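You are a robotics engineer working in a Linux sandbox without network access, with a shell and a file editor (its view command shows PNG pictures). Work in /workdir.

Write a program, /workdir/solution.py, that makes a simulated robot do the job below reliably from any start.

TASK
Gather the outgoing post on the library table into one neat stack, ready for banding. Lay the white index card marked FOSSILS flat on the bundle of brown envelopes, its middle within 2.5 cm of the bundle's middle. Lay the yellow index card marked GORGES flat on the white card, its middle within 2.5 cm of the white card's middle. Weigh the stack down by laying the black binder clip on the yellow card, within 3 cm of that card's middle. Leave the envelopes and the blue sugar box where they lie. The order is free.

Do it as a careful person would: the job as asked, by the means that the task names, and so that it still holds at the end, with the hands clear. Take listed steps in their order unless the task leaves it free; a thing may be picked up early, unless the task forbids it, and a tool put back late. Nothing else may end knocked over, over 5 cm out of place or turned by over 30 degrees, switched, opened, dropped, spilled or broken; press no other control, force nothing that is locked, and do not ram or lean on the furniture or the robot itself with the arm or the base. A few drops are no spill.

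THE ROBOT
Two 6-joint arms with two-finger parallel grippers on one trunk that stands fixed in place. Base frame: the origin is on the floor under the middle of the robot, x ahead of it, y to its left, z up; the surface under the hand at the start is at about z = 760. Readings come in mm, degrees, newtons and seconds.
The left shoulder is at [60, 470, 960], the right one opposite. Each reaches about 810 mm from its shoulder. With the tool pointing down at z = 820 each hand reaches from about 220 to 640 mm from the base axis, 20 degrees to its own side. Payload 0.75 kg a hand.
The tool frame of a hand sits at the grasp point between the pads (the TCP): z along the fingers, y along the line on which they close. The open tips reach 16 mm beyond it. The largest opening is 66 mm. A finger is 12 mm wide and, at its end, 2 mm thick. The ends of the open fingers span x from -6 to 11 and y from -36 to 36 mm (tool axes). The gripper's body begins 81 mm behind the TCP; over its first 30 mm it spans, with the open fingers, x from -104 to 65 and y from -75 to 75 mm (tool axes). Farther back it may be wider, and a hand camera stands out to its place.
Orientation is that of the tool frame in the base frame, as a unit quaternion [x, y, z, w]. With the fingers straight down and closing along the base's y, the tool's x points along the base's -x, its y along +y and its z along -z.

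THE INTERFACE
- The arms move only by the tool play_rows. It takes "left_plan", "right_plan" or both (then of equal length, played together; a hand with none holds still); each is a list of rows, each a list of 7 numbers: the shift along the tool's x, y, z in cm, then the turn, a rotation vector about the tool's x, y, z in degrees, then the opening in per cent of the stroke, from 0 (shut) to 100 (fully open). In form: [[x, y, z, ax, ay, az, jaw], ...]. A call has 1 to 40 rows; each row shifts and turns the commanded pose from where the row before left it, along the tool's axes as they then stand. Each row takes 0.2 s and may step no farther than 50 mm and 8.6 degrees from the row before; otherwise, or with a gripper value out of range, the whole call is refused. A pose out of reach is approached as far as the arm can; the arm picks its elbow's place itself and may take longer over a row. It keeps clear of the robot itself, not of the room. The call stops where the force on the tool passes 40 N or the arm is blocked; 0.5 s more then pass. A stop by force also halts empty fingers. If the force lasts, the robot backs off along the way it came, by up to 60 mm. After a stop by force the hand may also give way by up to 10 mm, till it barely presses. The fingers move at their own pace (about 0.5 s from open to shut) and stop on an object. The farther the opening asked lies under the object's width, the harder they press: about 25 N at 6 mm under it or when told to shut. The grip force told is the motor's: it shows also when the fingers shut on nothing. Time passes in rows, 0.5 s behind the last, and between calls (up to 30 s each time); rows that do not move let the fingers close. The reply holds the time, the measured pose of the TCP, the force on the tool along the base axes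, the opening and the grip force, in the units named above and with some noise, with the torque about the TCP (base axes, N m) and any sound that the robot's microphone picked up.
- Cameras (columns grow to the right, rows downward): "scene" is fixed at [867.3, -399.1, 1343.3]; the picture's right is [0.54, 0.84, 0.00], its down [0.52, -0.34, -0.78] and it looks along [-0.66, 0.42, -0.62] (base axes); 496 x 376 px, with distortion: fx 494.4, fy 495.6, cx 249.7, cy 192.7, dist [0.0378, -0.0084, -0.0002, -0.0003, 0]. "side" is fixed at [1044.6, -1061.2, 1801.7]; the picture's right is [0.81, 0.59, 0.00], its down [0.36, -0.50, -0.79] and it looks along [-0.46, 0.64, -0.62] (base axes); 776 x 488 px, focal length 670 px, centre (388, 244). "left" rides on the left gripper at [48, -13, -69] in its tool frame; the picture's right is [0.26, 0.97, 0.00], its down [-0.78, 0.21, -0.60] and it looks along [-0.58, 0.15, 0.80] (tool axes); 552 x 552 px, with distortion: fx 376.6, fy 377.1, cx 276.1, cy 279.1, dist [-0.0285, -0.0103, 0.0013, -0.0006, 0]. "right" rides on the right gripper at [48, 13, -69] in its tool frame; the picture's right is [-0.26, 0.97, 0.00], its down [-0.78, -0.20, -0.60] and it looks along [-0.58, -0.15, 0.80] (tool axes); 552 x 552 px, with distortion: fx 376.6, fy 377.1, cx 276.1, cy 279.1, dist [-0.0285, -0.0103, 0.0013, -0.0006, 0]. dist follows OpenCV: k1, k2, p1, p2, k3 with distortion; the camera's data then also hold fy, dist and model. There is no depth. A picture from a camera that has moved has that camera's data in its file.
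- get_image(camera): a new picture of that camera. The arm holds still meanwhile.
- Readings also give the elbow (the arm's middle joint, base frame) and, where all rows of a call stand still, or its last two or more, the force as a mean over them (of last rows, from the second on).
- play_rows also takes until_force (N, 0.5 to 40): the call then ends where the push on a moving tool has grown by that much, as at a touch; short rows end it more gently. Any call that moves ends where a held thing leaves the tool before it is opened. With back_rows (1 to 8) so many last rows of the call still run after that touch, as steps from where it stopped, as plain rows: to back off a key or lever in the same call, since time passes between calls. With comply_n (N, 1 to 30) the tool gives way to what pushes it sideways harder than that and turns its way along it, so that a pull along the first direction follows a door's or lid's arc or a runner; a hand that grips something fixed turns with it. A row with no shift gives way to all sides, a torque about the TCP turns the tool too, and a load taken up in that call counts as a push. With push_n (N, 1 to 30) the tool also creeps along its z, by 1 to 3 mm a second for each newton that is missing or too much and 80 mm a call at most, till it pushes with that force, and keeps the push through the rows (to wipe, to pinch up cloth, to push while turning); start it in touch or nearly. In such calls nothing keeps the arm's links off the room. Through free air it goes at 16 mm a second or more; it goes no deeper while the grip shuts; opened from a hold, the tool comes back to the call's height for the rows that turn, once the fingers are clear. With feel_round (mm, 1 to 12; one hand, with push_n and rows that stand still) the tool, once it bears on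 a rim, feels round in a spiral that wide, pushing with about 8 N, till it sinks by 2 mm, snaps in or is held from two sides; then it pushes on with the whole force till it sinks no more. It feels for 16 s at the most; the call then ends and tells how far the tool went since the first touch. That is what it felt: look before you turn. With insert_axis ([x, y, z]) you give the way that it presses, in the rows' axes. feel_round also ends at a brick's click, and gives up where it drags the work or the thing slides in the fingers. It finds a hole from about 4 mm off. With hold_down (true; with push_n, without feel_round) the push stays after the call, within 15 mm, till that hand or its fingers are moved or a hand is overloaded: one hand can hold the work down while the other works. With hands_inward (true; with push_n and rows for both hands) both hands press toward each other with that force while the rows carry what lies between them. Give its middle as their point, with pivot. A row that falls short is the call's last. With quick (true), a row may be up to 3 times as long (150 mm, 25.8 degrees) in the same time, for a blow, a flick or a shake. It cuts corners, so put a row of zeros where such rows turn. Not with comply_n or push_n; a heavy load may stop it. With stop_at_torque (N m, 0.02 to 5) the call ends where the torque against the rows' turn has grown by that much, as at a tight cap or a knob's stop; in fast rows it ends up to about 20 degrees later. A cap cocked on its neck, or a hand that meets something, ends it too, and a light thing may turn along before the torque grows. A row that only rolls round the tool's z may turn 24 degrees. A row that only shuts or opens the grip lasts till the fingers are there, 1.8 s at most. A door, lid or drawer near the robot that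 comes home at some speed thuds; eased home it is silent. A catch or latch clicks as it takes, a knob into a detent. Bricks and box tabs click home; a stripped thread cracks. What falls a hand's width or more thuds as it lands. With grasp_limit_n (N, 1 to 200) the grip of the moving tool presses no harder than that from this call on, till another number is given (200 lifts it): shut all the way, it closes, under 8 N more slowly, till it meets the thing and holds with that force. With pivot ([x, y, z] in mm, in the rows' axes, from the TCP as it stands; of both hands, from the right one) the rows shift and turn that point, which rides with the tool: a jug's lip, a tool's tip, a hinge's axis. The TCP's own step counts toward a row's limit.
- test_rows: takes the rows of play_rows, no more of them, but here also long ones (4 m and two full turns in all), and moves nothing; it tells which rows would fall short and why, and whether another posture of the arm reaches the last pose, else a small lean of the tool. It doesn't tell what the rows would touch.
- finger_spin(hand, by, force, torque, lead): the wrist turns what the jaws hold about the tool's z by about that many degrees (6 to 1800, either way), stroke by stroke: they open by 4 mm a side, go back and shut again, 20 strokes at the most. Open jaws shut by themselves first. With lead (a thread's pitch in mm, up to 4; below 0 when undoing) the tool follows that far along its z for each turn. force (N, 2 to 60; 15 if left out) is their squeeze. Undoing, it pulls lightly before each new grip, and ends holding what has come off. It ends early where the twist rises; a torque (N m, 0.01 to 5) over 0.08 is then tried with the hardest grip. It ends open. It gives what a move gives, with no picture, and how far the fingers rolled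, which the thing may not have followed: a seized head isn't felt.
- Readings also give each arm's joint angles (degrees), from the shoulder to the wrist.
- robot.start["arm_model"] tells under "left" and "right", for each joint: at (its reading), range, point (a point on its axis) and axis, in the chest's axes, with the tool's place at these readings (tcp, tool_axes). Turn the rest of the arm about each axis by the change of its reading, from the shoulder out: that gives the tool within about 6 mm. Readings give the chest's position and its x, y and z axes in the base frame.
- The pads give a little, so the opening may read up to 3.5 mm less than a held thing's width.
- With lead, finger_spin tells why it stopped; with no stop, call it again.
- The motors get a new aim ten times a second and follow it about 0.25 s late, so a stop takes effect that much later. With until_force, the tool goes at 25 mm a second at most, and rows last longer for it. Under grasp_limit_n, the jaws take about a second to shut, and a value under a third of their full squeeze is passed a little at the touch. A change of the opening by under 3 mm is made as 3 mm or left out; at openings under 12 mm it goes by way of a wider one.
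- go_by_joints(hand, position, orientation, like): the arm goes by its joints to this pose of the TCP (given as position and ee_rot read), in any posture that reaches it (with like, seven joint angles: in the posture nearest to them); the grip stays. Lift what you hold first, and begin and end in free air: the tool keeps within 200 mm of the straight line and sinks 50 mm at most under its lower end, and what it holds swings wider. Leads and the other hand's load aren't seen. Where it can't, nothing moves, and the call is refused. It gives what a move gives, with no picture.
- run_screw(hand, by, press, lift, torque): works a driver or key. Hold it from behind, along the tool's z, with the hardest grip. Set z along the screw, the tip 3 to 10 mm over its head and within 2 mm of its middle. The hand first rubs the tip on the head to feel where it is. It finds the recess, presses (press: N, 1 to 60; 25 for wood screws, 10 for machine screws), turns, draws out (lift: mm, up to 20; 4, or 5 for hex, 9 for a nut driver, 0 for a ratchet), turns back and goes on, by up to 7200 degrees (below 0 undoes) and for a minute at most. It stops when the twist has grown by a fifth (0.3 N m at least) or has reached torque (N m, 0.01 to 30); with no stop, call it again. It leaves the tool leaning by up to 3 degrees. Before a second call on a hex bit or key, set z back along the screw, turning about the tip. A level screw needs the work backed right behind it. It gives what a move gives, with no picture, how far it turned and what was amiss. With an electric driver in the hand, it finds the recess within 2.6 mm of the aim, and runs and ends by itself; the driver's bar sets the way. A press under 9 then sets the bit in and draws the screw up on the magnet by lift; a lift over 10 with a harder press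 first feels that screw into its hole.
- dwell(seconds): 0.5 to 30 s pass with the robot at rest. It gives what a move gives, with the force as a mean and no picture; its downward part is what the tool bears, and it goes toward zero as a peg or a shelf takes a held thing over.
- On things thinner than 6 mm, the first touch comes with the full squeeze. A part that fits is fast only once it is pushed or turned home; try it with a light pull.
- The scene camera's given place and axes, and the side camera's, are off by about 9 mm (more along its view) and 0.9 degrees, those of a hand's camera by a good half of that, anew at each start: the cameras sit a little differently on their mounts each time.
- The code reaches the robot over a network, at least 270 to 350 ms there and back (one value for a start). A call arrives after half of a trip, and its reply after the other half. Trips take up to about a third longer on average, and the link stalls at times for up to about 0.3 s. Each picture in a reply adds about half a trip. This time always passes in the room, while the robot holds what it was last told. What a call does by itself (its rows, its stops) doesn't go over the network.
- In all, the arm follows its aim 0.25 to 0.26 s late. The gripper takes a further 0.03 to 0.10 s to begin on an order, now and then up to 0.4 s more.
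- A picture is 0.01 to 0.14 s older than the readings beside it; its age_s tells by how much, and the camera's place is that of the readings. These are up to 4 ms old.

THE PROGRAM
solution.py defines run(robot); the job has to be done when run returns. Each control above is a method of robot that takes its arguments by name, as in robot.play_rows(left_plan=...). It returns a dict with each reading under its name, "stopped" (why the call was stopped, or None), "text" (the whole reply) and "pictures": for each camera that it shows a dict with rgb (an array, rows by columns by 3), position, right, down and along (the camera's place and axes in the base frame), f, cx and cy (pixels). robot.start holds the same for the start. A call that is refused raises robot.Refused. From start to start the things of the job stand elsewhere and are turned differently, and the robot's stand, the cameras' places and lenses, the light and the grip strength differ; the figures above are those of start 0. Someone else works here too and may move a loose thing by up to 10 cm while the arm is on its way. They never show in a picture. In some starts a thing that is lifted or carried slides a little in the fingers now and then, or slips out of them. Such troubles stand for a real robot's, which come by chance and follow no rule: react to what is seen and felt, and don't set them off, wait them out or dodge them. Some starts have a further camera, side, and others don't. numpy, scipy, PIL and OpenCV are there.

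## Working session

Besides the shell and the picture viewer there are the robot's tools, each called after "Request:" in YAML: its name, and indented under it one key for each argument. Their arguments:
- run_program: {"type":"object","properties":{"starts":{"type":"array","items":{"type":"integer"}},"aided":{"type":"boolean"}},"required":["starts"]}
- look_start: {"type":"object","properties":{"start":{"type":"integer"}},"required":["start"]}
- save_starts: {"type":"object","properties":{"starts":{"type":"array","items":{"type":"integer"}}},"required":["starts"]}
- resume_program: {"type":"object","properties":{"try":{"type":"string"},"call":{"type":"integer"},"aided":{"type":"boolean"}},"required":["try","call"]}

Start 0 reads:
time_s: 0.0
left_position: [374.5, 186.2, 1008.0]
left_ee_rot: [0.001, 1.0, 0.005, -0.005]
left_ft_force: [0.4, 0.5, 0.7]
left_torque: [0.05, 0.09, 0.03]
left_finger_gap: 65.9
left_grip_force: 0.0
left_joint angles: [42.1, 13.5, 0.0, 82.3, 0.0, 85.1, 41.9]
left_elbow: [155.1, 384.0, 1237.9]
right_position: [376.1, -182.8, 999.2]
right_ee_rot: [0.0, 1.0, -0.004, -0.005]
right_ft_force: [0.0, 0.3, 0.3]
right_torque: [0.02, -0.04, 0.02]
right_finger_gap: 65.9
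right_grip_force: 0.0
right_joint angles: [42.3, 14.4, 0.0, 82.8, 0.0, 83.7, 42.2]
right_elbow: [158.0, -381.1, 1236.2]
chest position: [0.1, 0.0, 959.9]
chest axes: [[1.0, -0.0002, 0.0], [0.0002, 1.0, 0.0], [0.0, 0.0, 1.0]]
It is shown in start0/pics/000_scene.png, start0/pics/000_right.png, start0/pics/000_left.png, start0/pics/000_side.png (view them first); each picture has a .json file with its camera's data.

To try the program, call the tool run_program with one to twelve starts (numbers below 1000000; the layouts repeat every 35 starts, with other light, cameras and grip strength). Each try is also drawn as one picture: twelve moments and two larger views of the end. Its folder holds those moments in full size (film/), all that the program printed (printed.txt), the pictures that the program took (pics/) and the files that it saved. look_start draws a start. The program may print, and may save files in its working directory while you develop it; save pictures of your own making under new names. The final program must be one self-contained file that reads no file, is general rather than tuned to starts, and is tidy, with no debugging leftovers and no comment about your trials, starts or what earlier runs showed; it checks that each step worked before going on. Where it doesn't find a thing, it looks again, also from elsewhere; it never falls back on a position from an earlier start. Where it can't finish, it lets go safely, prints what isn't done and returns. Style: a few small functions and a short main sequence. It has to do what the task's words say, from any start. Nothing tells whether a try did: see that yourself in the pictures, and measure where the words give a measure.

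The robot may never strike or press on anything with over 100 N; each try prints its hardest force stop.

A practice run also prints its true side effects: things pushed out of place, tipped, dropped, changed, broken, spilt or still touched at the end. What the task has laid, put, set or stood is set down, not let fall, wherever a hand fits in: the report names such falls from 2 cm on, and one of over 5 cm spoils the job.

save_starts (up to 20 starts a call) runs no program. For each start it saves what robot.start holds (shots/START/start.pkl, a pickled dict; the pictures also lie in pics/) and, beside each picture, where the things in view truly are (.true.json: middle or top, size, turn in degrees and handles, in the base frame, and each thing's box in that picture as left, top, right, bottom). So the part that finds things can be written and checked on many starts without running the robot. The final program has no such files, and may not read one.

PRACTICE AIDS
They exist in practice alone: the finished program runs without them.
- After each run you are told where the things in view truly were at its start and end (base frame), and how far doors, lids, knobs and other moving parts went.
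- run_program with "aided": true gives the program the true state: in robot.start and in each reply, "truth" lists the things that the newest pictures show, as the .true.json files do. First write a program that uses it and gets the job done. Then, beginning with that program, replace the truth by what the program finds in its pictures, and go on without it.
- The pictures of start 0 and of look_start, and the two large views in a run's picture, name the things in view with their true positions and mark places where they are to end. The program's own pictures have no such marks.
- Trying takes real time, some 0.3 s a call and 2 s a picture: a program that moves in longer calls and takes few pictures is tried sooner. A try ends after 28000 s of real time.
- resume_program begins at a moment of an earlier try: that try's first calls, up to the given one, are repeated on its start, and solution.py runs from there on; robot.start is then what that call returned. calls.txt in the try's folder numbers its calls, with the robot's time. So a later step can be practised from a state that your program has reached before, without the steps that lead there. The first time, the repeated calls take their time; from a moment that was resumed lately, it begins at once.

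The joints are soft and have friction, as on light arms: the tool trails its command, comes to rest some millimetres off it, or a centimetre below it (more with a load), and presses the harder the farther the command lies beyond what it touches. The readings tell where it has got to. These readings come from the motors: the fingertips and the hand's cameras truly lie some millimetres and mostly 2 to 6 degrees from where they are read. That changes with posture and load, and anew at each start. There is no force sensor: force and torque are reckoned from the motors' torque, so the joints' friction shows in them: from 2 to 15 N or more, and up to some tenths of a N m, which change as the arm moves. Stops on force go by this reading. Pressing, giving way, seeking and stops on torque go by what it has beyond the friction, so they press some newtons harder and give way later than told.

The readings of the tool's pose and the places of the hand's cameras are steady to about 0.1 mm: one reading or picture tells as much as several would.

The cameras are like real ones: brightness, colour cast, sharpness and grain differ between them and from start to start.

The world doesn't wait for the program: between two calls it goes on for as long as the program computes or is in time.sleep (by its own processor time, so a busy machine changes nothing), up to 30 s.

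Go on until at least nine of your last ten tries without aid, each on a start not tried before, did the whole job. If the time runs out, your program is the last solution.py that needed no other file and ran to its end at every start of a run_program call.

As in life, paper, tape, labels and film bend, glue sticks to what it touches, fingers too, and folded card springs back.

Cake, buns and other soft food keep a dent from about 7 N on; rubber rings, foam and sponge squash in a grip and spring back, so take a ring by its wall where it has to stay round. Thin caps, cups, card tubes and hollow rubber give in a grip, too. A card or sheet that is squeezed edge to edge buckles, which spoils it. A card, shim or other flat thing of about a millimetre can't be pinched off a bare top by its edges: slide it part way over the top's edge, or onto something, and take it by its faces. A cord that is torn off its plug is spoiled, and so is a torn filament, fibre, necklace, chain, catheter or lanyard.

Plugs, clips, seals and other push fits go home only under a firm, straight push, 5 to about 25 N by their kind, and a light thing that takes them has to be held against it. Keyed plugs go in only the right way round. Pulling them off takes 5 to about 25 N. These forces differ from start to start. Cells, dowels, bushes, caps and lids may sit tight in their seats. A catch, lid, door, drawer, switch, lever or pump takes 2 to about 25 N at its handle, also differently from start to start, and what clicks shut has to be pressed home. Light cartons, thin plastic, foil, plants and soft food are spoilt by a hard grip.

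```bash
cd /workdir; ls -laR . | head -50; cat start0/pics/*.json; nproc; python3 -c "import cv2, scipy, numpy; print(cv2.__version__, scipy.__version__, numpy.__version__)"; pip list 2>/dev/null
```

```text
.:
total 16
drwxr-xr-x  4 agent agent 4096 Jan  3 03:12 .
drwxr-xr-x 22 root  root  4096 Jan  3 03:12 ..
drwxr-xr-x  2 agent agent 4096 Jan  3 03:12 pics
drwxr-xr-x  3 agent agent 4096 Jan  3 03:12 start0

./pics:
total 8
drwxr-xr-x 2 agent agent 4096 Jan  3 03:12 .
drwxr-xr-x 4 agent agent 4096 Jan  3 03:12 ..

./start0:
total 12
drwxr-xr-x 3 agent agent 4096 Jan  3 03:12 .
drwxr-xr-x 4 agent agent 4096 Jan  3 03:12 ..
drwxr-xr-x 2 agent agent 4096 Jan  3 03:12 pics

./start0/pics:
total 1596
drwxr-xr-x 2 agent agent   4096 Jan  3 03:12 .
drwxr-xr-x 3 agent agent   4096 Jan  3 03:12 ..
-rw-r--r-- 1 agent agent    276 Jan  1  1970 000_left.json
-rw-r--r-- 1 agent agent 346667 Jan  1  1970 000_left.png
-rw-r--r-- 1 agent agent    278 Jan  1  1970 000_right.json
-rw-r--r-- 1 agent agent 367688 Jan  1  1970 000_right.png
-rw-r--r-- 1 agent agent    274 Jan  1  1970 000_scene.json
-rw-r--r-- 1 agent agent 256779 Jan  1  1970 000_scene.png
-rw-r--r-- 1 agent agent    197 Jan  1  1970 000_side.json
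-rw-r--r-- 1 agent agent 632567 Jan  1  1970 000_side.png
{"position": [327.2, 170.9, 1077.8], "right": [-0.2548, 0.9669, 0.0122], "down": [0.7827, 0.1989, 0.5897], "along": [0.5678, 0.1598, -0.8074], "f": 376.6, "cx": 276.1, "cy": 279.1, "fy": 377.1, "dist": [-0.0285, -0.0103, 0.0013, -0.0006, 0], "model": "radial", "age_s": 0.045}{"position": [328.5, -169.7, 1068.1], "right": [0.2546, 0.967, -0.0119], "down": [0.7824, -0.1988, 0.5903], "along": [0.5684, -0.1596, -0.8071], "f": 376.6, "cx": 276.1, "cy": 279.1, "fy": 377.1, "dist": [-0.0285, -0.0103, 0.0013, -0.0006, 0], "model": "radial", "age_s": 0.027}{"position": [867.3, -399.1, 1343.3], "right": [0.5437, 0.8393, 0.0], "down": [0.5234, -0.3391, -0.7817], "along": [-0.656, 0.425, -0.6237], "f": 494.4, "cx": 249.7, "cy": 192.7, "fy": 495.6, "dist": [0.0378, -0.0084, -0.0002, -0.0003, 0], "model": "radial", "age_s": 0.021}{"position": [1044.6, -1061.2, 1801.7], "right": [0.8078, 0.5895, 0.0], "down": [0.364, -0.4987, -0.7866], "along": [-0.4637, 0.6354, -0.6174], "f": 670.4, "cx": 388.0, "cy": 244.0, "age_s": 0.043}2
4.12.0 1.16.1 2.3.5
```

View /workdir/start0/pics/000_scene.png

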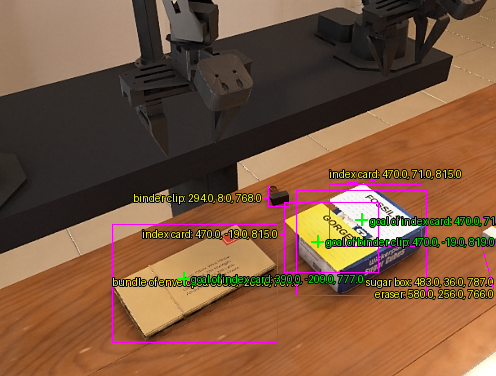

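View /workdir/start0/pics/000_right.png

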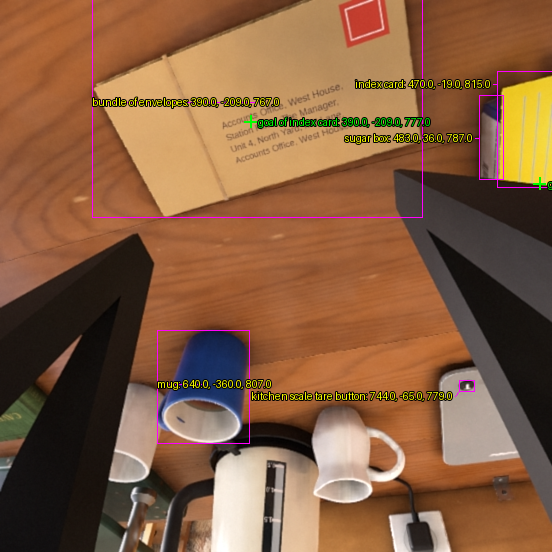

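View /workdir/start0/pics/000_left.png

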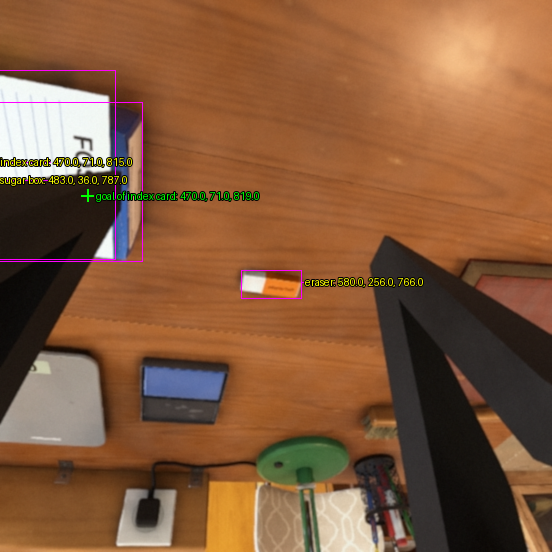

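View /workdir/start0/pics/000_side.png

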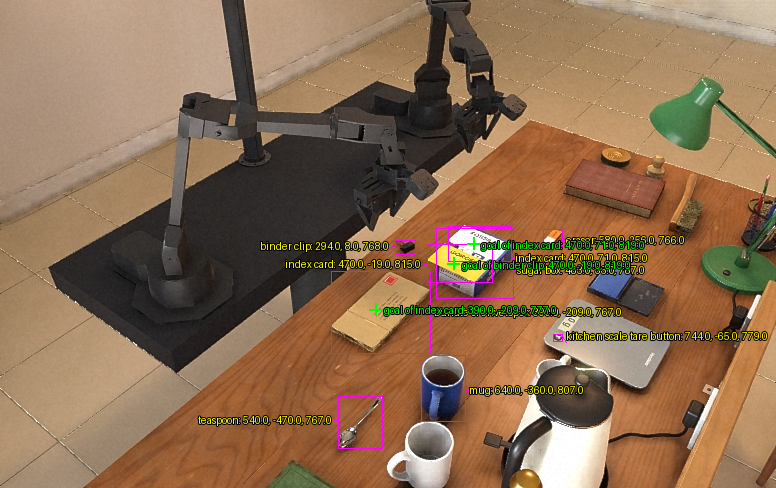

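Request:
save_starts:
  starts: [0,1,2,3,4,5,6,7,8,9,10,11,12,13,14,15,16,17,18,19]

```text
shots/0: start.pkl, pics/000_scene.true.json, pics/000_right.true.json, pics/000_left.true.json, pics/000_side.true.json
shots/1: start.pkl, pics/000_scene.true.json, pics/000_right.true.json, pics/000_left.true.json, pics/000_side.true.json
shots/2: start.pkl, pics/000_scene.true.json, pics/000_right.true.json, pics/000_left.true.json, pics/000_side.true.json
shots/3: start.pkl, pics/000_scene.true.json, pics/000_right.true.json, pics/000_left.true.json, pics/000_side.true.json
shots/4: start.pkl, pics/000_scene.true.json, pics/000_right.true.json, pics/000_left.true.json, pics/000_side.true.json
shots/5: start.pkl, pics/000_scene.true.json, pics/000_right.true.json, pics/000_left.true.json, pics/000_side.true.json
shots/6: start.pkl, pics/000_scene.true.json, pics/000_right.true.json, pics/000_left.true.json, pics/000_side.true.json
shots/7: start.pkl, pics/000_scene.true.json, pics/000_right.true.json, pics/000_left.true.json, pics/000_side.true.json
shots/8: start.pkl, pics/000_scene.true.json, pics/000_right.true.json, pics/000_left.true.json, pics/000_side.true.json
shots/9: start.pkl, pics/000_scene.true.json, pics/000_right.true.json, pics/000_left.true.json, pics/000_side.true.json
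shots/10: start.pkl, pics/000_scene.true.json, pics/000_right.true.json, pics/000_left.true.json, pics/000_side.true.json
shots/11: start.pkl, pics/000_scene.true.json, pics/000_right.true.json, pics/000_left.true.json, pics/000_side.true.json
shots/12: start.pkl, pics/000_scene.true.json, pics/000_right.true.json, pics/000_left.true.json, pics/000_side.true.json
shots/13: start.pkl, pics/000_scene.true.json, pics/000_right.true.json, pics/000_left.true.json, pics/000_side.true.json
shots/14: start.pkl, pics/000_scene.true.json, pics/000_right.true.json, pics/000_left.true.json, pics/000_side.true.json
shots/15: start.pkl, pics/000_scene.true.json, pics/000_right.true.json, pics/000_left.true.json, pics/000_side.true.json
shots/16: start.pkl, pics/000_scene.true.json, pics/000_right.true.json, pics/000_left.true.json, pics/000_side.true.json
shots/17: start.pkl, pics/000_scene.true.json, pics/000_right.true.json, pics/000_left.true.json, pics/000_side.true.json
shots/18: start.pkl, pics/000_scene.true.json, pics/000_right.true.json, pics/000_left.true.json, pics/000_side.true.json
shots/19: start.pkl, pics/000_scene.true.json, pics/000_right.true.json, pics/000_left.true.json, pics/000_side.true.json
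```

```bash
cd /workdir; ls -R shots/0; cat shots/0/pics/000_scene.true.json; echo; cat shots/0/pics/000_side.true.json; echo; python3 -c "
import pickle
s=pickle.load(open('shots/0/start.pkl','rb'))
for k,v in s.items():
    if k=='pictures':
        for c,p in v.items(): print(c,{a:(b if a!='rgb' else b.shape) for a,b in p.items()})
    else: print(k,repr(v))
"
```

```text
shots/0:
pics
start.pkl

shots/0/pics:
000_left.json
000_left.png
000_left.true.json
000_right.json
000_right.png
000_right.true.json
000_scene.json
000_scene.png
000_scene.true.json
000_side.json
000_side.png
000_side.true.json
{"time_s": 0.0, "things": [{"name": "index card", "centre": [470.0, 71.0, 815.0], "size": [127.0, 76.0, 2.0], "yaw": 0.0, "tilt": 0, "foot_top_z": [813.0, 817.0], "box": [329, 184, 421, 246]}, {"name": "bundle of envelopes", "centre": [390.0, -209.0, 767.0], "size": [224.0, 114.0, 14.0], "yaw": 92.0, "tilt": 0, "foot_top_z": [760.0, 774.0], "box": [112, 224, 277, 342]}, {"name": "index card", "centre": [470.0, -19.0, 815.0], "size": [127.0, 76.0, 2.0], "yaw": 0.0, "tilt": 0, "foot_top_z": [813.0, 817.0], "box": [284, 202, 378, 272]}, {"name": "binder clip", "centre": [294.0, 8.0, 768.0], "size": [32.0, 53.0, 17.0], "yaw": 76.0, "tilt": 0, "foot_top_z": [760.0, 777.0], "box": [268, 185, 289, 206]}, {"name": "sugar box", "centre": [483.0, 36.0, 787.0], "size": [170.0, 112.0, 54.0], "yaw": -90.0, "tilt": 0, "foot_top_z": [760.0, 814.0], "box": [296, 190, 426, 295]}, {"name": "eraser", "centre": [580.0, 256.0, 766.0], "size": [62.0, 22.0, 12.0], "yaw": -90.0, "tilt": 0, "foot_top_z": [760.0, 772.0], "box": [481, 218, 505, 244]}, {"name": "mug", "centre": [640.0, -360.0, 807.0], "size": [116.0, 78.0, 95.0], "yaw": -70.0, "tilt": 0, "foot_top_z": [760.0, 855.0], "handles": [[658.0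, -410.0, 815.0]]}, {"name": "teaspoon", "centre": [540.0, -470.0, 767.0], "size": [140.0, 29.0, 14.0], "yaw": -85.0, "tilt": 0, "foot_top_z": [760.0, 774.0], "handles": [[538.0, -451.0, 767.0]]}, {"name": "kitchen scale tare button", "centre": [744.0, -65.0, 779.0], "handles": [[744.0, -65.0, 781.0]], "moves": "slides", "axis": [0.0, 0.0, -1.0], "now": -0.0, "shut_open": [0.0, 2.0]}]}
{"time_s": 0.0, "things": [{"name": "index card", "centre": [470.0, 71.0, 815.0], "size": [127.0, 76.0, 2.0], "yaw": 0.0, "tilt": 0, "foot_top_z": [813.0, 817.0], "box": [448, 226, 511, 261]}, {"name": "bundle of envelopes", "centre": [390.0, -209.0, 767.0], "size": [224.0, 114.0, 14.0], "yaw": 92.0, "tilt": 0, "foot_top_z": [760.0, 774.0], "box": [331, 271, 430, 353]}, {"name": "index card", "centre": [470.0, -19.0, 815.0], "size": [127.0, 76.0, 2.0], "yaw": 0.0, "tilt": 0, "foot_top_z": [813.0, 817.0], "box": [427, 244, 492, 282]}, {"name": "binder clip", "centre": [294.0, 8.0, 768.0], "size": [32.0, 53.0, 17.0], "yaw": 76.0, "tilt": 0, "foot_top_z": [760.0, 777.0], "box": [395, 240, 415, 254]}, {"name": "sugar box", "centre": [483.0, 36.0, 787.0], "size": [170.0, 112.0, 54.0], "yaw": -90.0, "tilt": 0, "foot_top_z": [760.0, 814.0], "box": [436, 228, 513, 298]}, {"name": "eraser", "centre": [580.0, 256.0, 766.0], "size": [62.0, 22.0, 12.0], "yaw": -90.0, "tilt": 0, "foot_top_z": [760.0, 772.0], "box": [543, 229, 562, 247]}, {"name": "mug", "centre": [640.0, -360.0, 807.0], "size": [116.0, 78.0, 95.0], "yaw": -70.0, "tilt": 0, "foot_top_z": [760.0, 855.0], "handles": [[658.0, -410.0, 815.0]], "box": [421, 355, 465, 421]}, {"name": "teaspoon", "centre": [540.0, -470.0, 767.0], "size": [140.0, 29.0, 14.0], "yaw": -85.0, "tilt": 0, "foot_top_z": [760.0, 774.0], "handles": [[538.0, -451.0, 767.0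]], "box": [338, 396, 382, 448]}, {"name": "kitchen scale tare button", "centre": [744.0, -65.0, 779.0], "handles": [[744.0, -65.0, 781.0]], "moves": "slides", "axis": [0.0, 0.0, -1.0], "now": -0.0, "shut_open": [0.0, 2.0], "box": [553, 334, 562, 341]}]}
stopped None
text 'time_s: 0.0\nleft_position: [374.5, 186.2, 1008.0]\nleft_ee_rot: [0.001, 1.0, 0.005, -0.005]\nleft_ft_force: [0.4, 0.5, 0.7]\nleft_torque: [0.05, 0.09, 0.03]\nleft_finger_gap: 65.9\nleft_grip_force: 0.0\nleft_joint angles: [42.1, 13.5, 0.0, 82.3, 0.0, 85.1, 41.9]\nleft_elbow: [155.1, 384.0, 1237.9]\nright_position: [376.1, -182.8, 999.2]\nright_ee_rot: [0.0, 1.0, -0.004, -0.005]\nright_ft_force: [0.0, 0.3, 0.3]\nright_torque: [0.02, -0.04, 0.02]\nright_finger_gap: 65.9\nright_grip_force: 0.0\nright_joint angles: [42.3, 14.4, 0.0, 82.8, 0.0, 83.7, 42.2]\nright_elbow: [158.0, -381.1, 1236.2]\nchest position: [0.1, 0.0, 959.9]\nchest axes: [[1.0, -0.0002, 0.0], [0.0002, 1.0, 0.0], [0.0, 0.0, 1.0]]'
time_s 0.0
left_position [374.5, 186.2, 1008.0]
left_ee_rot [0.001, 1.0, 0.005, -0.005]
left_ft_force [0.4, 0.5, 0.7]
left_torque [0.05, 0.09, 0.03]
left_finger_gap 65.9
left_grip_force 0.0
left_joint angles [42.1, 13.5, 0.0, 82.3, 0.0, 85.1, 41.9]
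left_elbow [155.1, 384.0, 1237.9]
right_position [376.1, -182.8, 999.2]
right_ee_rot [0.0, 1.0, -0.004, -0.005]
right_ft_force [0.0, 0.3, 0.3]
right_torque [0.02, -0.04, 0.02]
right_finger_gap 65.9
right_grip_force 0.0
right_joint angles [42.3, 14.4, 0.0, 82.8, 0.0, 83.7, 42.2]
right_elbow [158.0, -381.1, 1236.2]
chest position [0.1, 0.0, 959.9]
chest axes [[1.0, -0.0002, 0.0], [0.0002, 1.0, 0.0], [0.0, 0.0, 1.0]]
scene {'position': array([ 867.3, -399.1, 1343.3]), 'right': array([0.5437, 0.8393, 0.    ]), 'down': array([ 0.5234, -0.3391, -0.7817]), 'along': array([-0.656 ,  0.425 , -0.6237]), 'f': 494.4, 'cx': 249.7, 'cy': 192.7, 'fy': 495.6, 'dist': array([ 0.0378, -0.0084, -0.0002, -0.0003,  0.    ]), 'model': 'radial', 'age_s': 0.021, 'rgb': (376, 496, 3)}
right {'position': array([ 328.5, -169.7, 1068.1]), 'right': array([ 0.2546,  0.967 , -0.0119]), 'down': array([ 0.7824, -0.1988,  0.5903]), 'along': array([ 0.5684, -0.1596, -0.8071]), 'f': 376.6, 'cx': 276.1, 'cy': 279.1, 'fy': 377.1, 'dist': array([-0.0285, -0.0103,  0.0013, -0.0006,  0.    ]), 'model': 'radial', 'age_s': 0.027, 'rgb': (552, 552, 3)}
left {'position': array([ 327.2,  170.9, 1077.8]), 'right': array([-0.2548,  0.9669,  0.0122]), 'down': array([0.7827, 0.1989, 0.5897]), 'along': array([ 0.5678,  0.1598, -0.8074]), 'f': 376.6, 'cx': 276.1, 'cy': 279.1, 'fy': 377.1, 'dist': array([-0.0285, -0.0103,  0.0013, -0.0006,  0.    ]), 'model': 'radial', 'age_s': 0.045, 'rgb': (552, 552, 3)}
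side {'position': array([ 1044.6, -1061.2,  1801.7]), 'right': array([0.8078, 0.5895, 0.    ]), 'down': array([ 0.364 , -0.4987, -0.7866]), 'along': array([-0.4637,  0.6354, -0.6174]), 'f': 670.4, 'cx': 388.0, 'cy': 244.0, 'age_s': 0.043, 'rgb': (488, 776, 3)}
arm_model {'left': {'at': [42.07, 13.48, 0.0, 82.29, 0.01, 85.08, 41.93], 'range': [[-175.0, 175.0], [-104.0, 70.0], [0.0, 0.0], [2.0, 178.0], [-175.0, 175.0], [-105.0, 126.0], [-175.0, 175.0]], 'point': [[60.0, 470.0, -48.1], [60.0, 470.0, 0.0], [60.0, 470.0, 0.0], [154.9, 384.4, 277.9], [302.6, 251.0, 257.8], [376.5, 184.4, 247.7], [375.3, 185.4, 143.0]], 'axis': [[0.0, 0.0, -1.0], [0.67, 0.7424, 0.0], [0.0, 0.0, 0.0], [0.67, 0.7424, 0.0], [-0.7386, 0.6666, 0.1005], [0.67, 0.7424, -0.0002], [0.0111, -0.0097, 0.9999]], 'slides': [False, False, False, False, False, False, False], 'tcp': [374.4, 186.3, 48.0], 'tool_axes': [[-0.9999, 0.0015, 0.0103], [0.0016, 1.0, 0.0097], [-0.0103, 0.0097, -0.9999]]}, 'right': {'at': [42.28, 14.35, 0.0, 82.77, 0.02, 83.68, 42.19], 'range': [[-175.0, 175.0], [-104.0, 70.0], [0.0, 0.0], [2.0, 178.0], [-175.0, 175.0], [-105.0, 126.0], [-175.0, 175.0]], 'point': [[60.0, -470.0, -48.0], [60.0, -470.0, 0.0], [60.0, -470.0, 0.0], [157.7, -381.2, 275.9], [304.5, -247.6, 251.1], [377.9, -180.9, 238.7], [376.8, -181.8, 134.0]], 'axis': [[0.0, 0.0, 1.0], [-0.6728, 0.7398, 0.0], [0.0, 0.0, 0.0], [-0.6728, 0.7398, 0.0], [0.7341, 0.6676, -0.124], [-0.6728, 0.7398, 0.0003], [-0.0106, -0.0092, -0.9999]], 'slides': [False, False, False, False, False, False, False], 'tcp': [375.9, -182.7, 39.0], 'tool_axes': [[-1.0, -0.0008, 0.0098], [-0.0009, 1.0, -0.0092], [-0.0098, -0.0092, -0.9999]]}}
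```

```bash
cd /workdir; cat > summ.py <<'E'
import json,glob,pickle,sys
for i in range(20):
    T={}
    for c in ['scene','side','left','right']:
        try: t=json.load(open(f'shots/{i}/pics/000_{c}.true.json'))
        except: continue
        for th in t['things']:
            T[(th['name'],tuple(th['centre']))]=th
    s=pickle.load(open(f'shots/{i}/start.pkl','rb'))
    print('---',i, list(s['pictures']), s['left_position'], s['right_position'], s['chest position'], s['pictures']['scene']['position'])
    for (n,c),th in sorted(T.items()):
        if 'size' in th: print('   ',n,c,th.get('size'),th.get('yaw'),th.get('tilt'))
E
python3 summ.py
python3 -c "
from PIL import Image
for k in range(2):
  M=Image.new('RGB',(496*4,376*3))
  for j in range(10):
    i=k*10+j
    M.paste(Image.open(f'shots/{i}/pics/000_scene.png'),(j%4*496,j//4*376))
  M.save(f'/tmp/m{k}.png')
"
```

```text
--- 0 ['scene', 'right', 'left', 'side'] [374.5, 186.2, 1008.0] [376.1, -182.8, 999.2] [0.1, 0.0, 959.9] [ 867.3 -399.1 1343.3]
    binder clip (294.0, 8.0, 768.0) [32.0, 53.0, 17.0] 76.0 0
    bundle of envelopes (390.0, -209.0, 767.0) [224.0, 114.0, 14.0] 92.0 0
    eraser (580.0, 256.0, 766.0) [62.0, 22.0, 12.0] -90.0 0
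    index card (470.0, -19.0, 815.0) [127.0, 76.0, 2.0] 0.0 0
    index card (470.0, 71.0, 815.0) [127.0, 76.0, 2.0] 0.0 0
    mug (640.0, -360.0, 807.0) [116.0, 78.0, 95.0] -70.0 0
    sugar box (483.0, 36.0, 787.0) [170.0, 112.0, 54.0] -90.0 0
    teaspoon (540.0, -470.0, 767.0) [140.0, 29.0, 14.0] -85.0 0
--- 1 ['scene', 'right', 'left', 'side'] [312.5, 166.5, 1046.4] [337.8, -106.4, 1047.9] [0.1, -0.2, 959.7] [ 811.  -243.7 1502.5]
    binder clip (346.0, 29.0, 768.0) [32.0, 53.0, 17.0] -139.0 0
    bundle of envelopes (422.0, -175.0, 767.0) [224.0, 114.0, 14.0] -14.0 0
    eraser (580.0, 340.0, 766.0) [62.0, 22.0, 12.0] -90.0 0
    index card (470.0, 65.0, 815.0) [127.0, 76.0, 2.0] 0.0 0
    index card (470.0, 155.0, 815.0) [127.0, 76.0, 2.0] 0.0 0
    sugar box (483.0, 120.0, 787.0) [170.0, 112.0, 54.0] -90.0 0
--- 2 ['scene', 'right', 'left', 'side'] [423.4, 330.4, 1006.6] [335.1, -113.8, 988.3] [-0.0, -0.0, 959.9] [-241.4  467.7 1330.9]
    binder clip (318.0, 9.0, 768.0) [32.0, 53.0, 17.0] -168.0 0
    book (570.0, 660.0, 775.0) [30.0, 165.0, 235.0] 38.0 90
    bundle of envelopes (369.0, -114.0, 767.0) [224.0, 114.0, 14.0] -8.0 0
    eraser (530.0, 357.0, 766.0) [62.0, 22.0, 12.0] -90.0 0
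    index card (420.0, 82.0, 815.0) [127.0, 76.0, 2.0] 0.0 0
    index card (420.0, 172.0, 815.0) [127.0, 76.0, 2.0] 0.0 0
    ink pad (750.0, 280.0, 768.0) [110.0, 144.0, 16.0] -90.0 0
    mug (590.0, -260.0, 807.0) [116.0, 78.0, 95.0] -70.0 0
    sugar box (433.0, 137.0, 787.0) [170.0, 112.0, 54.0] -90.0 0
    teaspoon (490.0, -370.0, 767.0) [140.0, 29.0, 14.0] -85.0 0
--- 3 ['scene', 'right', 'left', 'side'] [436.8, 346.5, 1003.5] [339.7, -100.1, 1022.8] [-0.1, -0.1, 960.1] [ 547.  -549.7 1463.2]
    binder clip (388.0, 30.0, 768.0) [32.0, 53.0, 17.0] -80.0 0
    book (570.0, 560.0, 775.0) [30.0, 165.0, 235.0] 38.0 90
    bundle of envelopes (452.0, -146.0, 767.0) [224.0, 114.0, 14.0] 77.0 0
    eraser (530.0, 371.0, 766.0) [62.0, 22.0, 12.0] -90.0 0
    index card (420.0, 96.0, 815.0) [127.0, 76.0, 2.0] 0.0 0
    index card (420.0, 186.0, 815.0) [127.0, 76.0, 2.0] 0.0 0
    ink pad (750.0, 180.0, 768.0) [110.0, 144.0, 16.0] -90.0 0
    mug (590.0, -360.0, 807.0) [116.0, 78.0, 95.0] -70.0 0
    sugar box (433.0, 151.0, 787.0) [170.0, 112.0, 54.0] -90.0 0
    wax tin (510.0, 720.0, 770.0) [84.0, 84.0, 20.0] -90.0 0
--- 4 ['scene', 'right', 'left', 'side'] [384.4, 164.4, 974.6] [342.0, -90.8, 973.1] [0.0, -0.2, 959.8] [ 912.7   23.  1373.6]
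    binder clip (369.0, 40.0, 768.0) [32.0, 53.0, 17.0] 59.0 0
    bundle of envelopes (349.0, -183.0, 767.0) [224.0, 114.0, 14.0] 135.0 0
    eraser (580.0, 304.0, 766.0) [62.0, 22.0, 12.0] -90.0 0
    index card (470.0, 29.0, 815.0) [127.0, 76.0, 2.0] 0.0 0
    index card (470.0, 119.0, 815.0) [127.0, 76.0, 2.0] 0.0 0
    mug (640.0, -210.0, 807.0) [116.0, 78.0, 95.0] -70.0 0
    sugar box (483.0, 84.0, 787.0) [170.0, 112.0, 54.0] -90.0 0
    teaspoon (540.0, -320.0, 767.0) [140.0, 29.0, 14.0] -85.0 0
--- 5 ['scene', 'right', 'left', 'side'] [358.1, 216.5, 1039.5] [346.4, -73.3, 999.5] [0.0, 0.0, 960.0] [ 911.3   32.9 1413.1]
    binder clip (355.0, 10.0, 768.0) [32.0, 53.0, 17.0] 30.0 0
    bundle of envelopes (385.0, -149.0, 767.0) [224.0, 114.0, 14.0] -172.0 0
    eraser (530.0, 390.0, 766.0) [62.0, 22.0, 12.0] -90.0 0
    index card (420.0, 115.0, 815.0) [127.0, 76.0, 2.0] 0.0 0
    index card (420.0, 205.0, 815.0) [127.0, 76.0, 2.0] 0.0 0
    milk jug (750.0, -110.0, 810.0) [115.0, 75.0, 100.0] 90.0 0
    mug (590.0, -260.0, 807.0) [116.0, 78.0, 95.0] -70.0 0
    sugar box (433.0, 170.0, 787.0) [170.0, 112.0, 54.0] -90.0 0
    teaspoon (490.0, -370.0, 767.0) [140.0, 29.0, 14.0] -85.0 0
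--- 6 ['scene', 'right', 'left', 'side'] [393.5, 141.3, 962.9] [410.8, -235.1, 966.4] [0.1, 0.0, 960.1] [ 755.4   27.1 1524.7]
    binder clip (274.0, 52.0, 768.0) [32.0, 53.0, 17.0] 20.0 0
    bundle of envelopes (370.0, -211.0, 767.0) [224.0, 114.0, 14.0] 67.0 0
    eraser (580.0, 260.0, 766.0) [62.0, 22.0, 12.0] -90.0 0
    index card (470.0, -15.0, 815.0) [127.0, 76.0, 2.0] 0.0 0
    index card (470.0, 75.0, 815.0) [127.0, 76.0, 2.0] 0.0 0
    ink pad (800.0, 230.0, 768.0) [110.0, 144.0, 16.0] -90.0 0
    milk jug (800.0, -160.0, 810.0) [115.0, 75.0, 100.0] 90.0 0
    mug (640.0, -310.0, 807.0) [116.0, 78.0, 95.0] -70.0 0
    mug (690.0, -450.0, 807.0) [116.0, 78.0, 95.0] -120.0 0
    sugar box (483.0, 40.0, 787.0) [170.0, 112.0, 54.0] -90.0 0
    teaspoon (540.0, -420.0, 767.0) [140.0, 29.0, 14.0] -85.0 0
--- 7 ['scene', 'right', 'left', 'side'] [405.2, 341.8, 954.1] [352.5, -28.2, 981.7] [-0.1, 0.0, 960.0] [ 995.1  375.5 1779.9]
    binder clip (253.0, 84.0, 768.0) [32.0, 53.0, 17.0] 14.0 0
    book (570.0, 660.0, 775.0) [30.0, 165.0, 235.0] 38.0 90
    bundle of envelopes (345.0, -145.0, 767.0) [224.0, 114.0, 14.0] -65.0 0
    eraser (530.0, 392.0, 766.0) [62.0, 22.0, 12.0] -90.0 0
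    index card (420.0, 117.0, 815.0) [127.0, 76.0, 2.0] 0.0 0
    index card (420.0, 207.0, 815.0) [127.0, 76.0, 2.0] 0.0 0
    ink pad (750.0, 280.0, 768.0) [110.0, 144.0, 16.0] -90.0 0
    milk jug (750.0, -110.0, 810.0) [115.0, 75.0, 100.0] 90.0 0
    mug (590.0, -260.0, 807.0) [116.0, 78.0, 95.0] -70.0 0
    sugar box (433.0, 172.0, 787.0) [170.0, 112.0, 54.0] -90.0 0
    teaspoon (490.0, -370.0, 767.0) [140.0, 29.0, 14.0] -85.0 0
--- 8 ['scene', 'right', 'left', 'side'] [325.5, 140.4, 1057.6] [344.9, -78.5, 981.5] [0.0, -0.1, 960.0] [ 392.  -579.8 1375.5]
    binder clip (351.0, 14.0, 768.0) [32.0, 53.0, 17.0] -57.0 0
    bundle of envelopes (349.0, -125.0, 767.0) [224.0, 114.0, 14.0] -16.0 0
    eraser (580.0, 325.0, 766.0) [62.0, 22.0, 12.0] -90.0 0
    index card (470.0, 50.0, 815.0) [127.0, 76.0, 2.0] 0.0 0
    index card (470.0, 140.0, 815.0) [127.0, 76.0, 2.0] 0.0 0
    mug (640.0, -210.0, 807.0) [116.0, 78.0, 95.0] -70.0 0
    sugar box (483.0, 105.0, 787.0) [170.0, 112.0, 54.0] -90.0 0
    teaspoon (540.0, -320.0, 767.0) [140.0, 29.0, 14.0] -85.0 0
--- 9 ['scene', 'right', 'left', 'side'] [283.6, -55.1, 929.2] [174.0, -810.5, 1026.8] [0.0, -0.0, 960.0] [ 627.6  115.4 1511.9]
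    binder clip (460.0, -513.0, 768.0) [32.0, 53.0, 17.0] 159.0 0
    bundle of envelopes (425.0, -811.0, 767.0) [224.0, 114.0, 14.0] -15.0 0
    index card (591.0, -726.0, 815.0) [127.0, 76.0, 2.0] -45.0 0
    index card (655.0, -662.0, 815.0) [127.0, 76.0, 2.0] -45.0 0
    mug (375.0, -1096.0, 807.0) [116.0, 78.0, 95.0] -115.0 0
    teaspoon (226.0, -1103.0, 767.0) [140.0, 29.0, 14.0] -130.0 0
--- 10 ['scene', 'right', 'left', 'side'] [379.1, 176.5, 981.0] [334.6, -115.7, 1002.7] [-0.2, -0.1, 960.0] [ 843.3  306.2 1355.3]
    binder clip (379.0, 47.0, 768.0) [32.0, 53.0, 17.0] 91.0 0
    bundle of envelopes (385.0, -155.0, 767.0) [224.0, 114.0, 14.0] -162.0 0
    eraser (580.0, 254.0, 766.0) [62.0, 22.0, 12.0] -90.0 0
    index card (470.0, -21.0, 815.0) [127.0, 76.0, 2.0] 0.0 0
    index card (470.0, 69.0, 815.0) [127.0, 76.0, 2.0] 0.0 0
    mug (640.0, -360.0, 807.0) [116.0, 78.0, 95.0] -70.0 0
    sugar box (483.0, 34.0, 787.0) [170.0, 112.0, 54.0] -90.0 0
--- 11 ['scene', 'right', 'left', 'side'] [358.5, 215.9, 1017.8] [345.4, -76.9, 968.2] [0.2, -0.1, 959.9] [ 782.3 -158.9 1508.3]
    binder clip (242.0, 80.0, 768.0) [32.0, 53.0, 17.0] 54.0 0
    bundle of envelopes (361.0, -136.0, 767.0) [224.0, 114.0, 14.0] -125.0 0
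    eraser (530.0, 379.0, 766.0) [62.0, 22.0, 12.0] -90.0 0
    index card (420.0, 104.0, 815.0) [127.0, 76.0, 2.0] 0.0 0
    index card (420.0, 194.0, 815.0) [127.0, 76.0, 2.0] 0.0 0
    mug (590.0, -360.0, 807.0) [116.0, 78.0, 95.0] -70.0 0
    sugar box (433.0, 159.0, 787.0) [170.0, 112.0, 54.0] -90.0 0
--- 12 ['scene', 'right', 'left', 'side'] [356.5, 337.2, 1027.4] [286.6, -44.3, 952.5] [-0.0, -0.1, 960.1] [ 657.6  459.3 1496.6]
    binder clip (253.0, 87.0, 768.0) [32.0, 53.0, 17.0] -41.0 0
    book (570.0, 560.0, 775.0) [30.0, 165.0, 235.0] 38.0 90
    bundle of envelopes (329.0, -100.0, 767.0) [224.0, 114.0, 14.0] 147.0 0
    eraser (530.0, 397.0, 766.0) [62.0, 22.0, 12.0] -90.0 0
    index card (420.0, 122.0, 815.0) [127.0, 76.0, 2.0] 0.0 0
    index card (420.0, 212.0, 815.0) [127.0, 76.0, 2.0] 0.0 0
    sugar box (433.0, 177.0, 787.0) [170.0, 112.0, 54.0] -90.0 0
--- 13 ['scene', 'right', 'left', 'side'] [388.0, 250.1, 1023.6] [277.8, -82.2, 1053.1] [-0.1, 0.0, 959.8] [ 555.  -460.6 1492.8]
    binder clip (346.0, 71.0, 768.0) [32.0, 53.0, 17.0] 1.0 0
    bundle of envelopes (344.0, -182.0, 767.0) [224.0, 114.0, 14.0] -172.0 0
    eraser (530.0, 309.0, 766.0) [62.0, 22.0, 12.0] -90.0 0
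    index card (420.0, 34.0, 815.0) [127.0, 76.0, 2.0] 0.0 0
    index card (420.0, 124.0, 815.0) [127.0, 76.0, 2.0] 0.0 0
    ink pad (750.0, 280.0, 768.0) [110.0, 144.0, 16.0] -90.0 0
    mug (590.0, -260.0, 807.0) [116.0, 78.0, 95.0] -70.0 0
    sugar box (433.0, 89.0, 787.0) [170.0, 112.0, 54.0] -90.0 0
--- 14 ['scene', 'right', 'left', 'side'] [333.8, 118.4, 986.6] [363.5, -205.4, 994.1] [0.1, 0.1, 960.0] [1131.4 -388.7 1683.5]
    binder clip (373.0, -45.0, 768.0) [32.0, 53.0, 17.0] -26.0 0
    bundle of envelopes (473.0, -213.0, 767.0) [224.0, 114.0, 14.0] 5.0 0
    eraser (580.0, 193.0, 766.0) [62.0, 22.0, 12.0] -90.0 0
    index card (470.0, -82.0, 815.0) [127.0, 76.0, 2.0] 0.0 0
    index card (470.0, 8.0, 815.0) [127.0, 76.0, 2.0] 0.0 0
    mug (640.0, -460.0, 807.0) [116.0, 78.0, 95.0] -70.0 0
    sugar box (483.0, -27.0, 787.0) [170.0, 112.0, 54.0] -90.0 0
--- 15 ['scene', 'right', 'left', 'side'] [309.4, 173.1, 1060.9] [385.8, -161.6, 971.6] [-0.1, 0.0, 959.9] [ 884.7 -496.7 1297.7]
    binder clip (242.0, -21.0, 768.0) [32.0, 53.0, 17.0] -81.0 0
    bundle of envelopes (453.0, -160.0, 767.0) [224.0, 114.0, 14.0] -38.0 0
    eraser (588.0, 330.0, 766.0) [62.0, 22.0, 12.0] -90.0 0
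    index card (478.0, 55.0, 815.0) [127.0, 76.0, 2.0] 0.0 0
    index card (478.0, 145.0, 815.0) [127.0, 76.0, 2.0] 0.0 0
    milk jug (750.0, -210.0, 810.0) [115.0, 75.0, 100.0] 90.0 0
    mug (590.0, -360.0, 807.0) [116.0, 78.0, 95.0] -70.0 0
    sugar box (491.0, 110.0, 787.0) [170.0, 112.0, 54.0] -90.0 0
    teaspoon (490.0, -470.0, 767.0) [140.0, 29.0, 14.0] -85.0 0
--- 16 ['scene', 'right', 'left', 'side'] [321.3, 149.5, 1046.8] [386.0, -161.9, 984.4] [0.1, -0.0, 960.1] [ 885.1 -514.2 1790.7]
    binder clip (348.0, 73.0, 768.0) [32.0, 53.0, 17.0] -97.0 0
    bundle of envelopes (418.0, -176.0, 767.0) [224.0, 114.0, 14.0] 151.0 0
    eraser (580.0, 313.0, 766.0) [62.0, 22.0, 12.0] -90.0 0
    index card (470.0, 38.0, 815.0) [127.0, 76.0, 2.0] 0.0 0
    index card (470.0, 128.0, 815.0) [127.0, 76.0, 2.0] 0.0 0
    mug (640.0, -310.0, 807.0) [116.0, 78.0, 95.0] -70.0 0
    sugar box (483.0, 93.0, 787.0) [170.0, 112.0, 54.0] -90.0 0
    teaspoon (540.0, -420.0, 767.0) [140.0, 29.0, 14.0] -85.0 0
--- 17 ['scene', 'right', 'left', 'side'] [330.4, 256.4, 1029.7] [349.7, -49.4, 956.3] [-0.1, -0.0, 960.1] [ 819.   259.5 1450. ]
    binder clip (318.0, 166.0, 768.0) [32.0, 53.0, 17.0] 89.0 0
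    bundle of envelopes (407.0, -123.0, 767.0) [224.0, 114.0, 14.0] -99.0 0
    eraser (530.0, 380.0, 766.0) [62.0, 22.0, 12.0] -90.0 0
    index card (419.0, 105.0, 815.0) [127.0, 76.0, 2.0] 0.0 0
    index card (419.0, 195.0, 815.0) [127.0, 76.0, 2.0] 0.0 0
    mug (640.0, -310.0, 807.0) [116.0, 78.0, 95.0] -70.0 0
    sugar box (432.0, 160.0, 787.0) [170.0, 112.0, 54.0] -90.0 0
--- 18 ['scene', 'right', 'left', 'side'] [341.2, 242.6, 1062.5] [283.8, -56.4, 932.3] [-0.1, -0.1, 960.0] [1088.7 -525.9 1439.1]
    binder clip (381.0, 44.0, 768.0) [32.0, 53.0, 17.0] -32.0 0
    bundle of envelopes (347.0, -95.0, 767.0) [224.0, 114.0, 14.0] -168.0 0
    eraser (580.0, 343.0, 766.0) [62.0, 22.0, 12.0] -90.0 0
    index card (470.0, 68.0, 815.0) [127.0, 76.0, 2.0] 0.0 0
    index card (470.0, 158.0, 815.0) [127.0, 76.0, 2.0] 0.0 0
    mug (640.0, -210.0, 807.0) [116.0, 78.0, 95.0] -70.0 0
    sugar box (483.0, 123.0, 787.0) [170.0, 112.0, 54.0] -90.0 0
    teaspoon (540.0, -320.0, 767.0) [140.0, 29.0, 14.0] -85.0 0
--- 19 ['scene', 'right', 'left', 'side'] [457.7, 284.2, 995.3] [400.0, -120.1, 962.7] [0.0, 0.1, 960.0] [ 923.5   53.8 1403.5]
    binder clip (288.0, 62.0, 768.0) [32.0, 53.0, 17.0] -90.0 0
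    book (570.0, 560.0, 775.0) [30.0, 165.0, 235.0] 38.0 90
    bundle of envelopes (360.0, -124.0, 767.0) [224.0, 114.0, 14.0] 144.0 0
    eraser (496.0, 330.0, 766.0) [62.0, 22.0, 12.0] -90.0 0
    index card (385.0, 55.0, 815.0) [127.0, 76.0, 2.0] 0.0 0
    index card (385.0, 145.0, 815.0) [127.0, 76.0, 2.0] 0.0 0
    ink pad (750.0, 180.0, 768.0) [110.0, 144.0, 16.0] -90.0 0
    kitchen scale (780.0, -10.0, 769.0) [170.0, 220.0, 18.0] -90.0 0
    milk jug (750.0, -210.0, 810.0) [115.0, 75.0, 100.0] 90.0 0
    mug (590.0, -360.0, 807.0) [116.0, 78.0, 95.0] -70.0 0
    sugar box (398.0, 110.0, 787.0) [170.0, 112.0, 54.0] -90.0 0
    teaspoon (490.0, -470.0, 767.0) [140.0, 29.0, 14.0] -85.0 0
```

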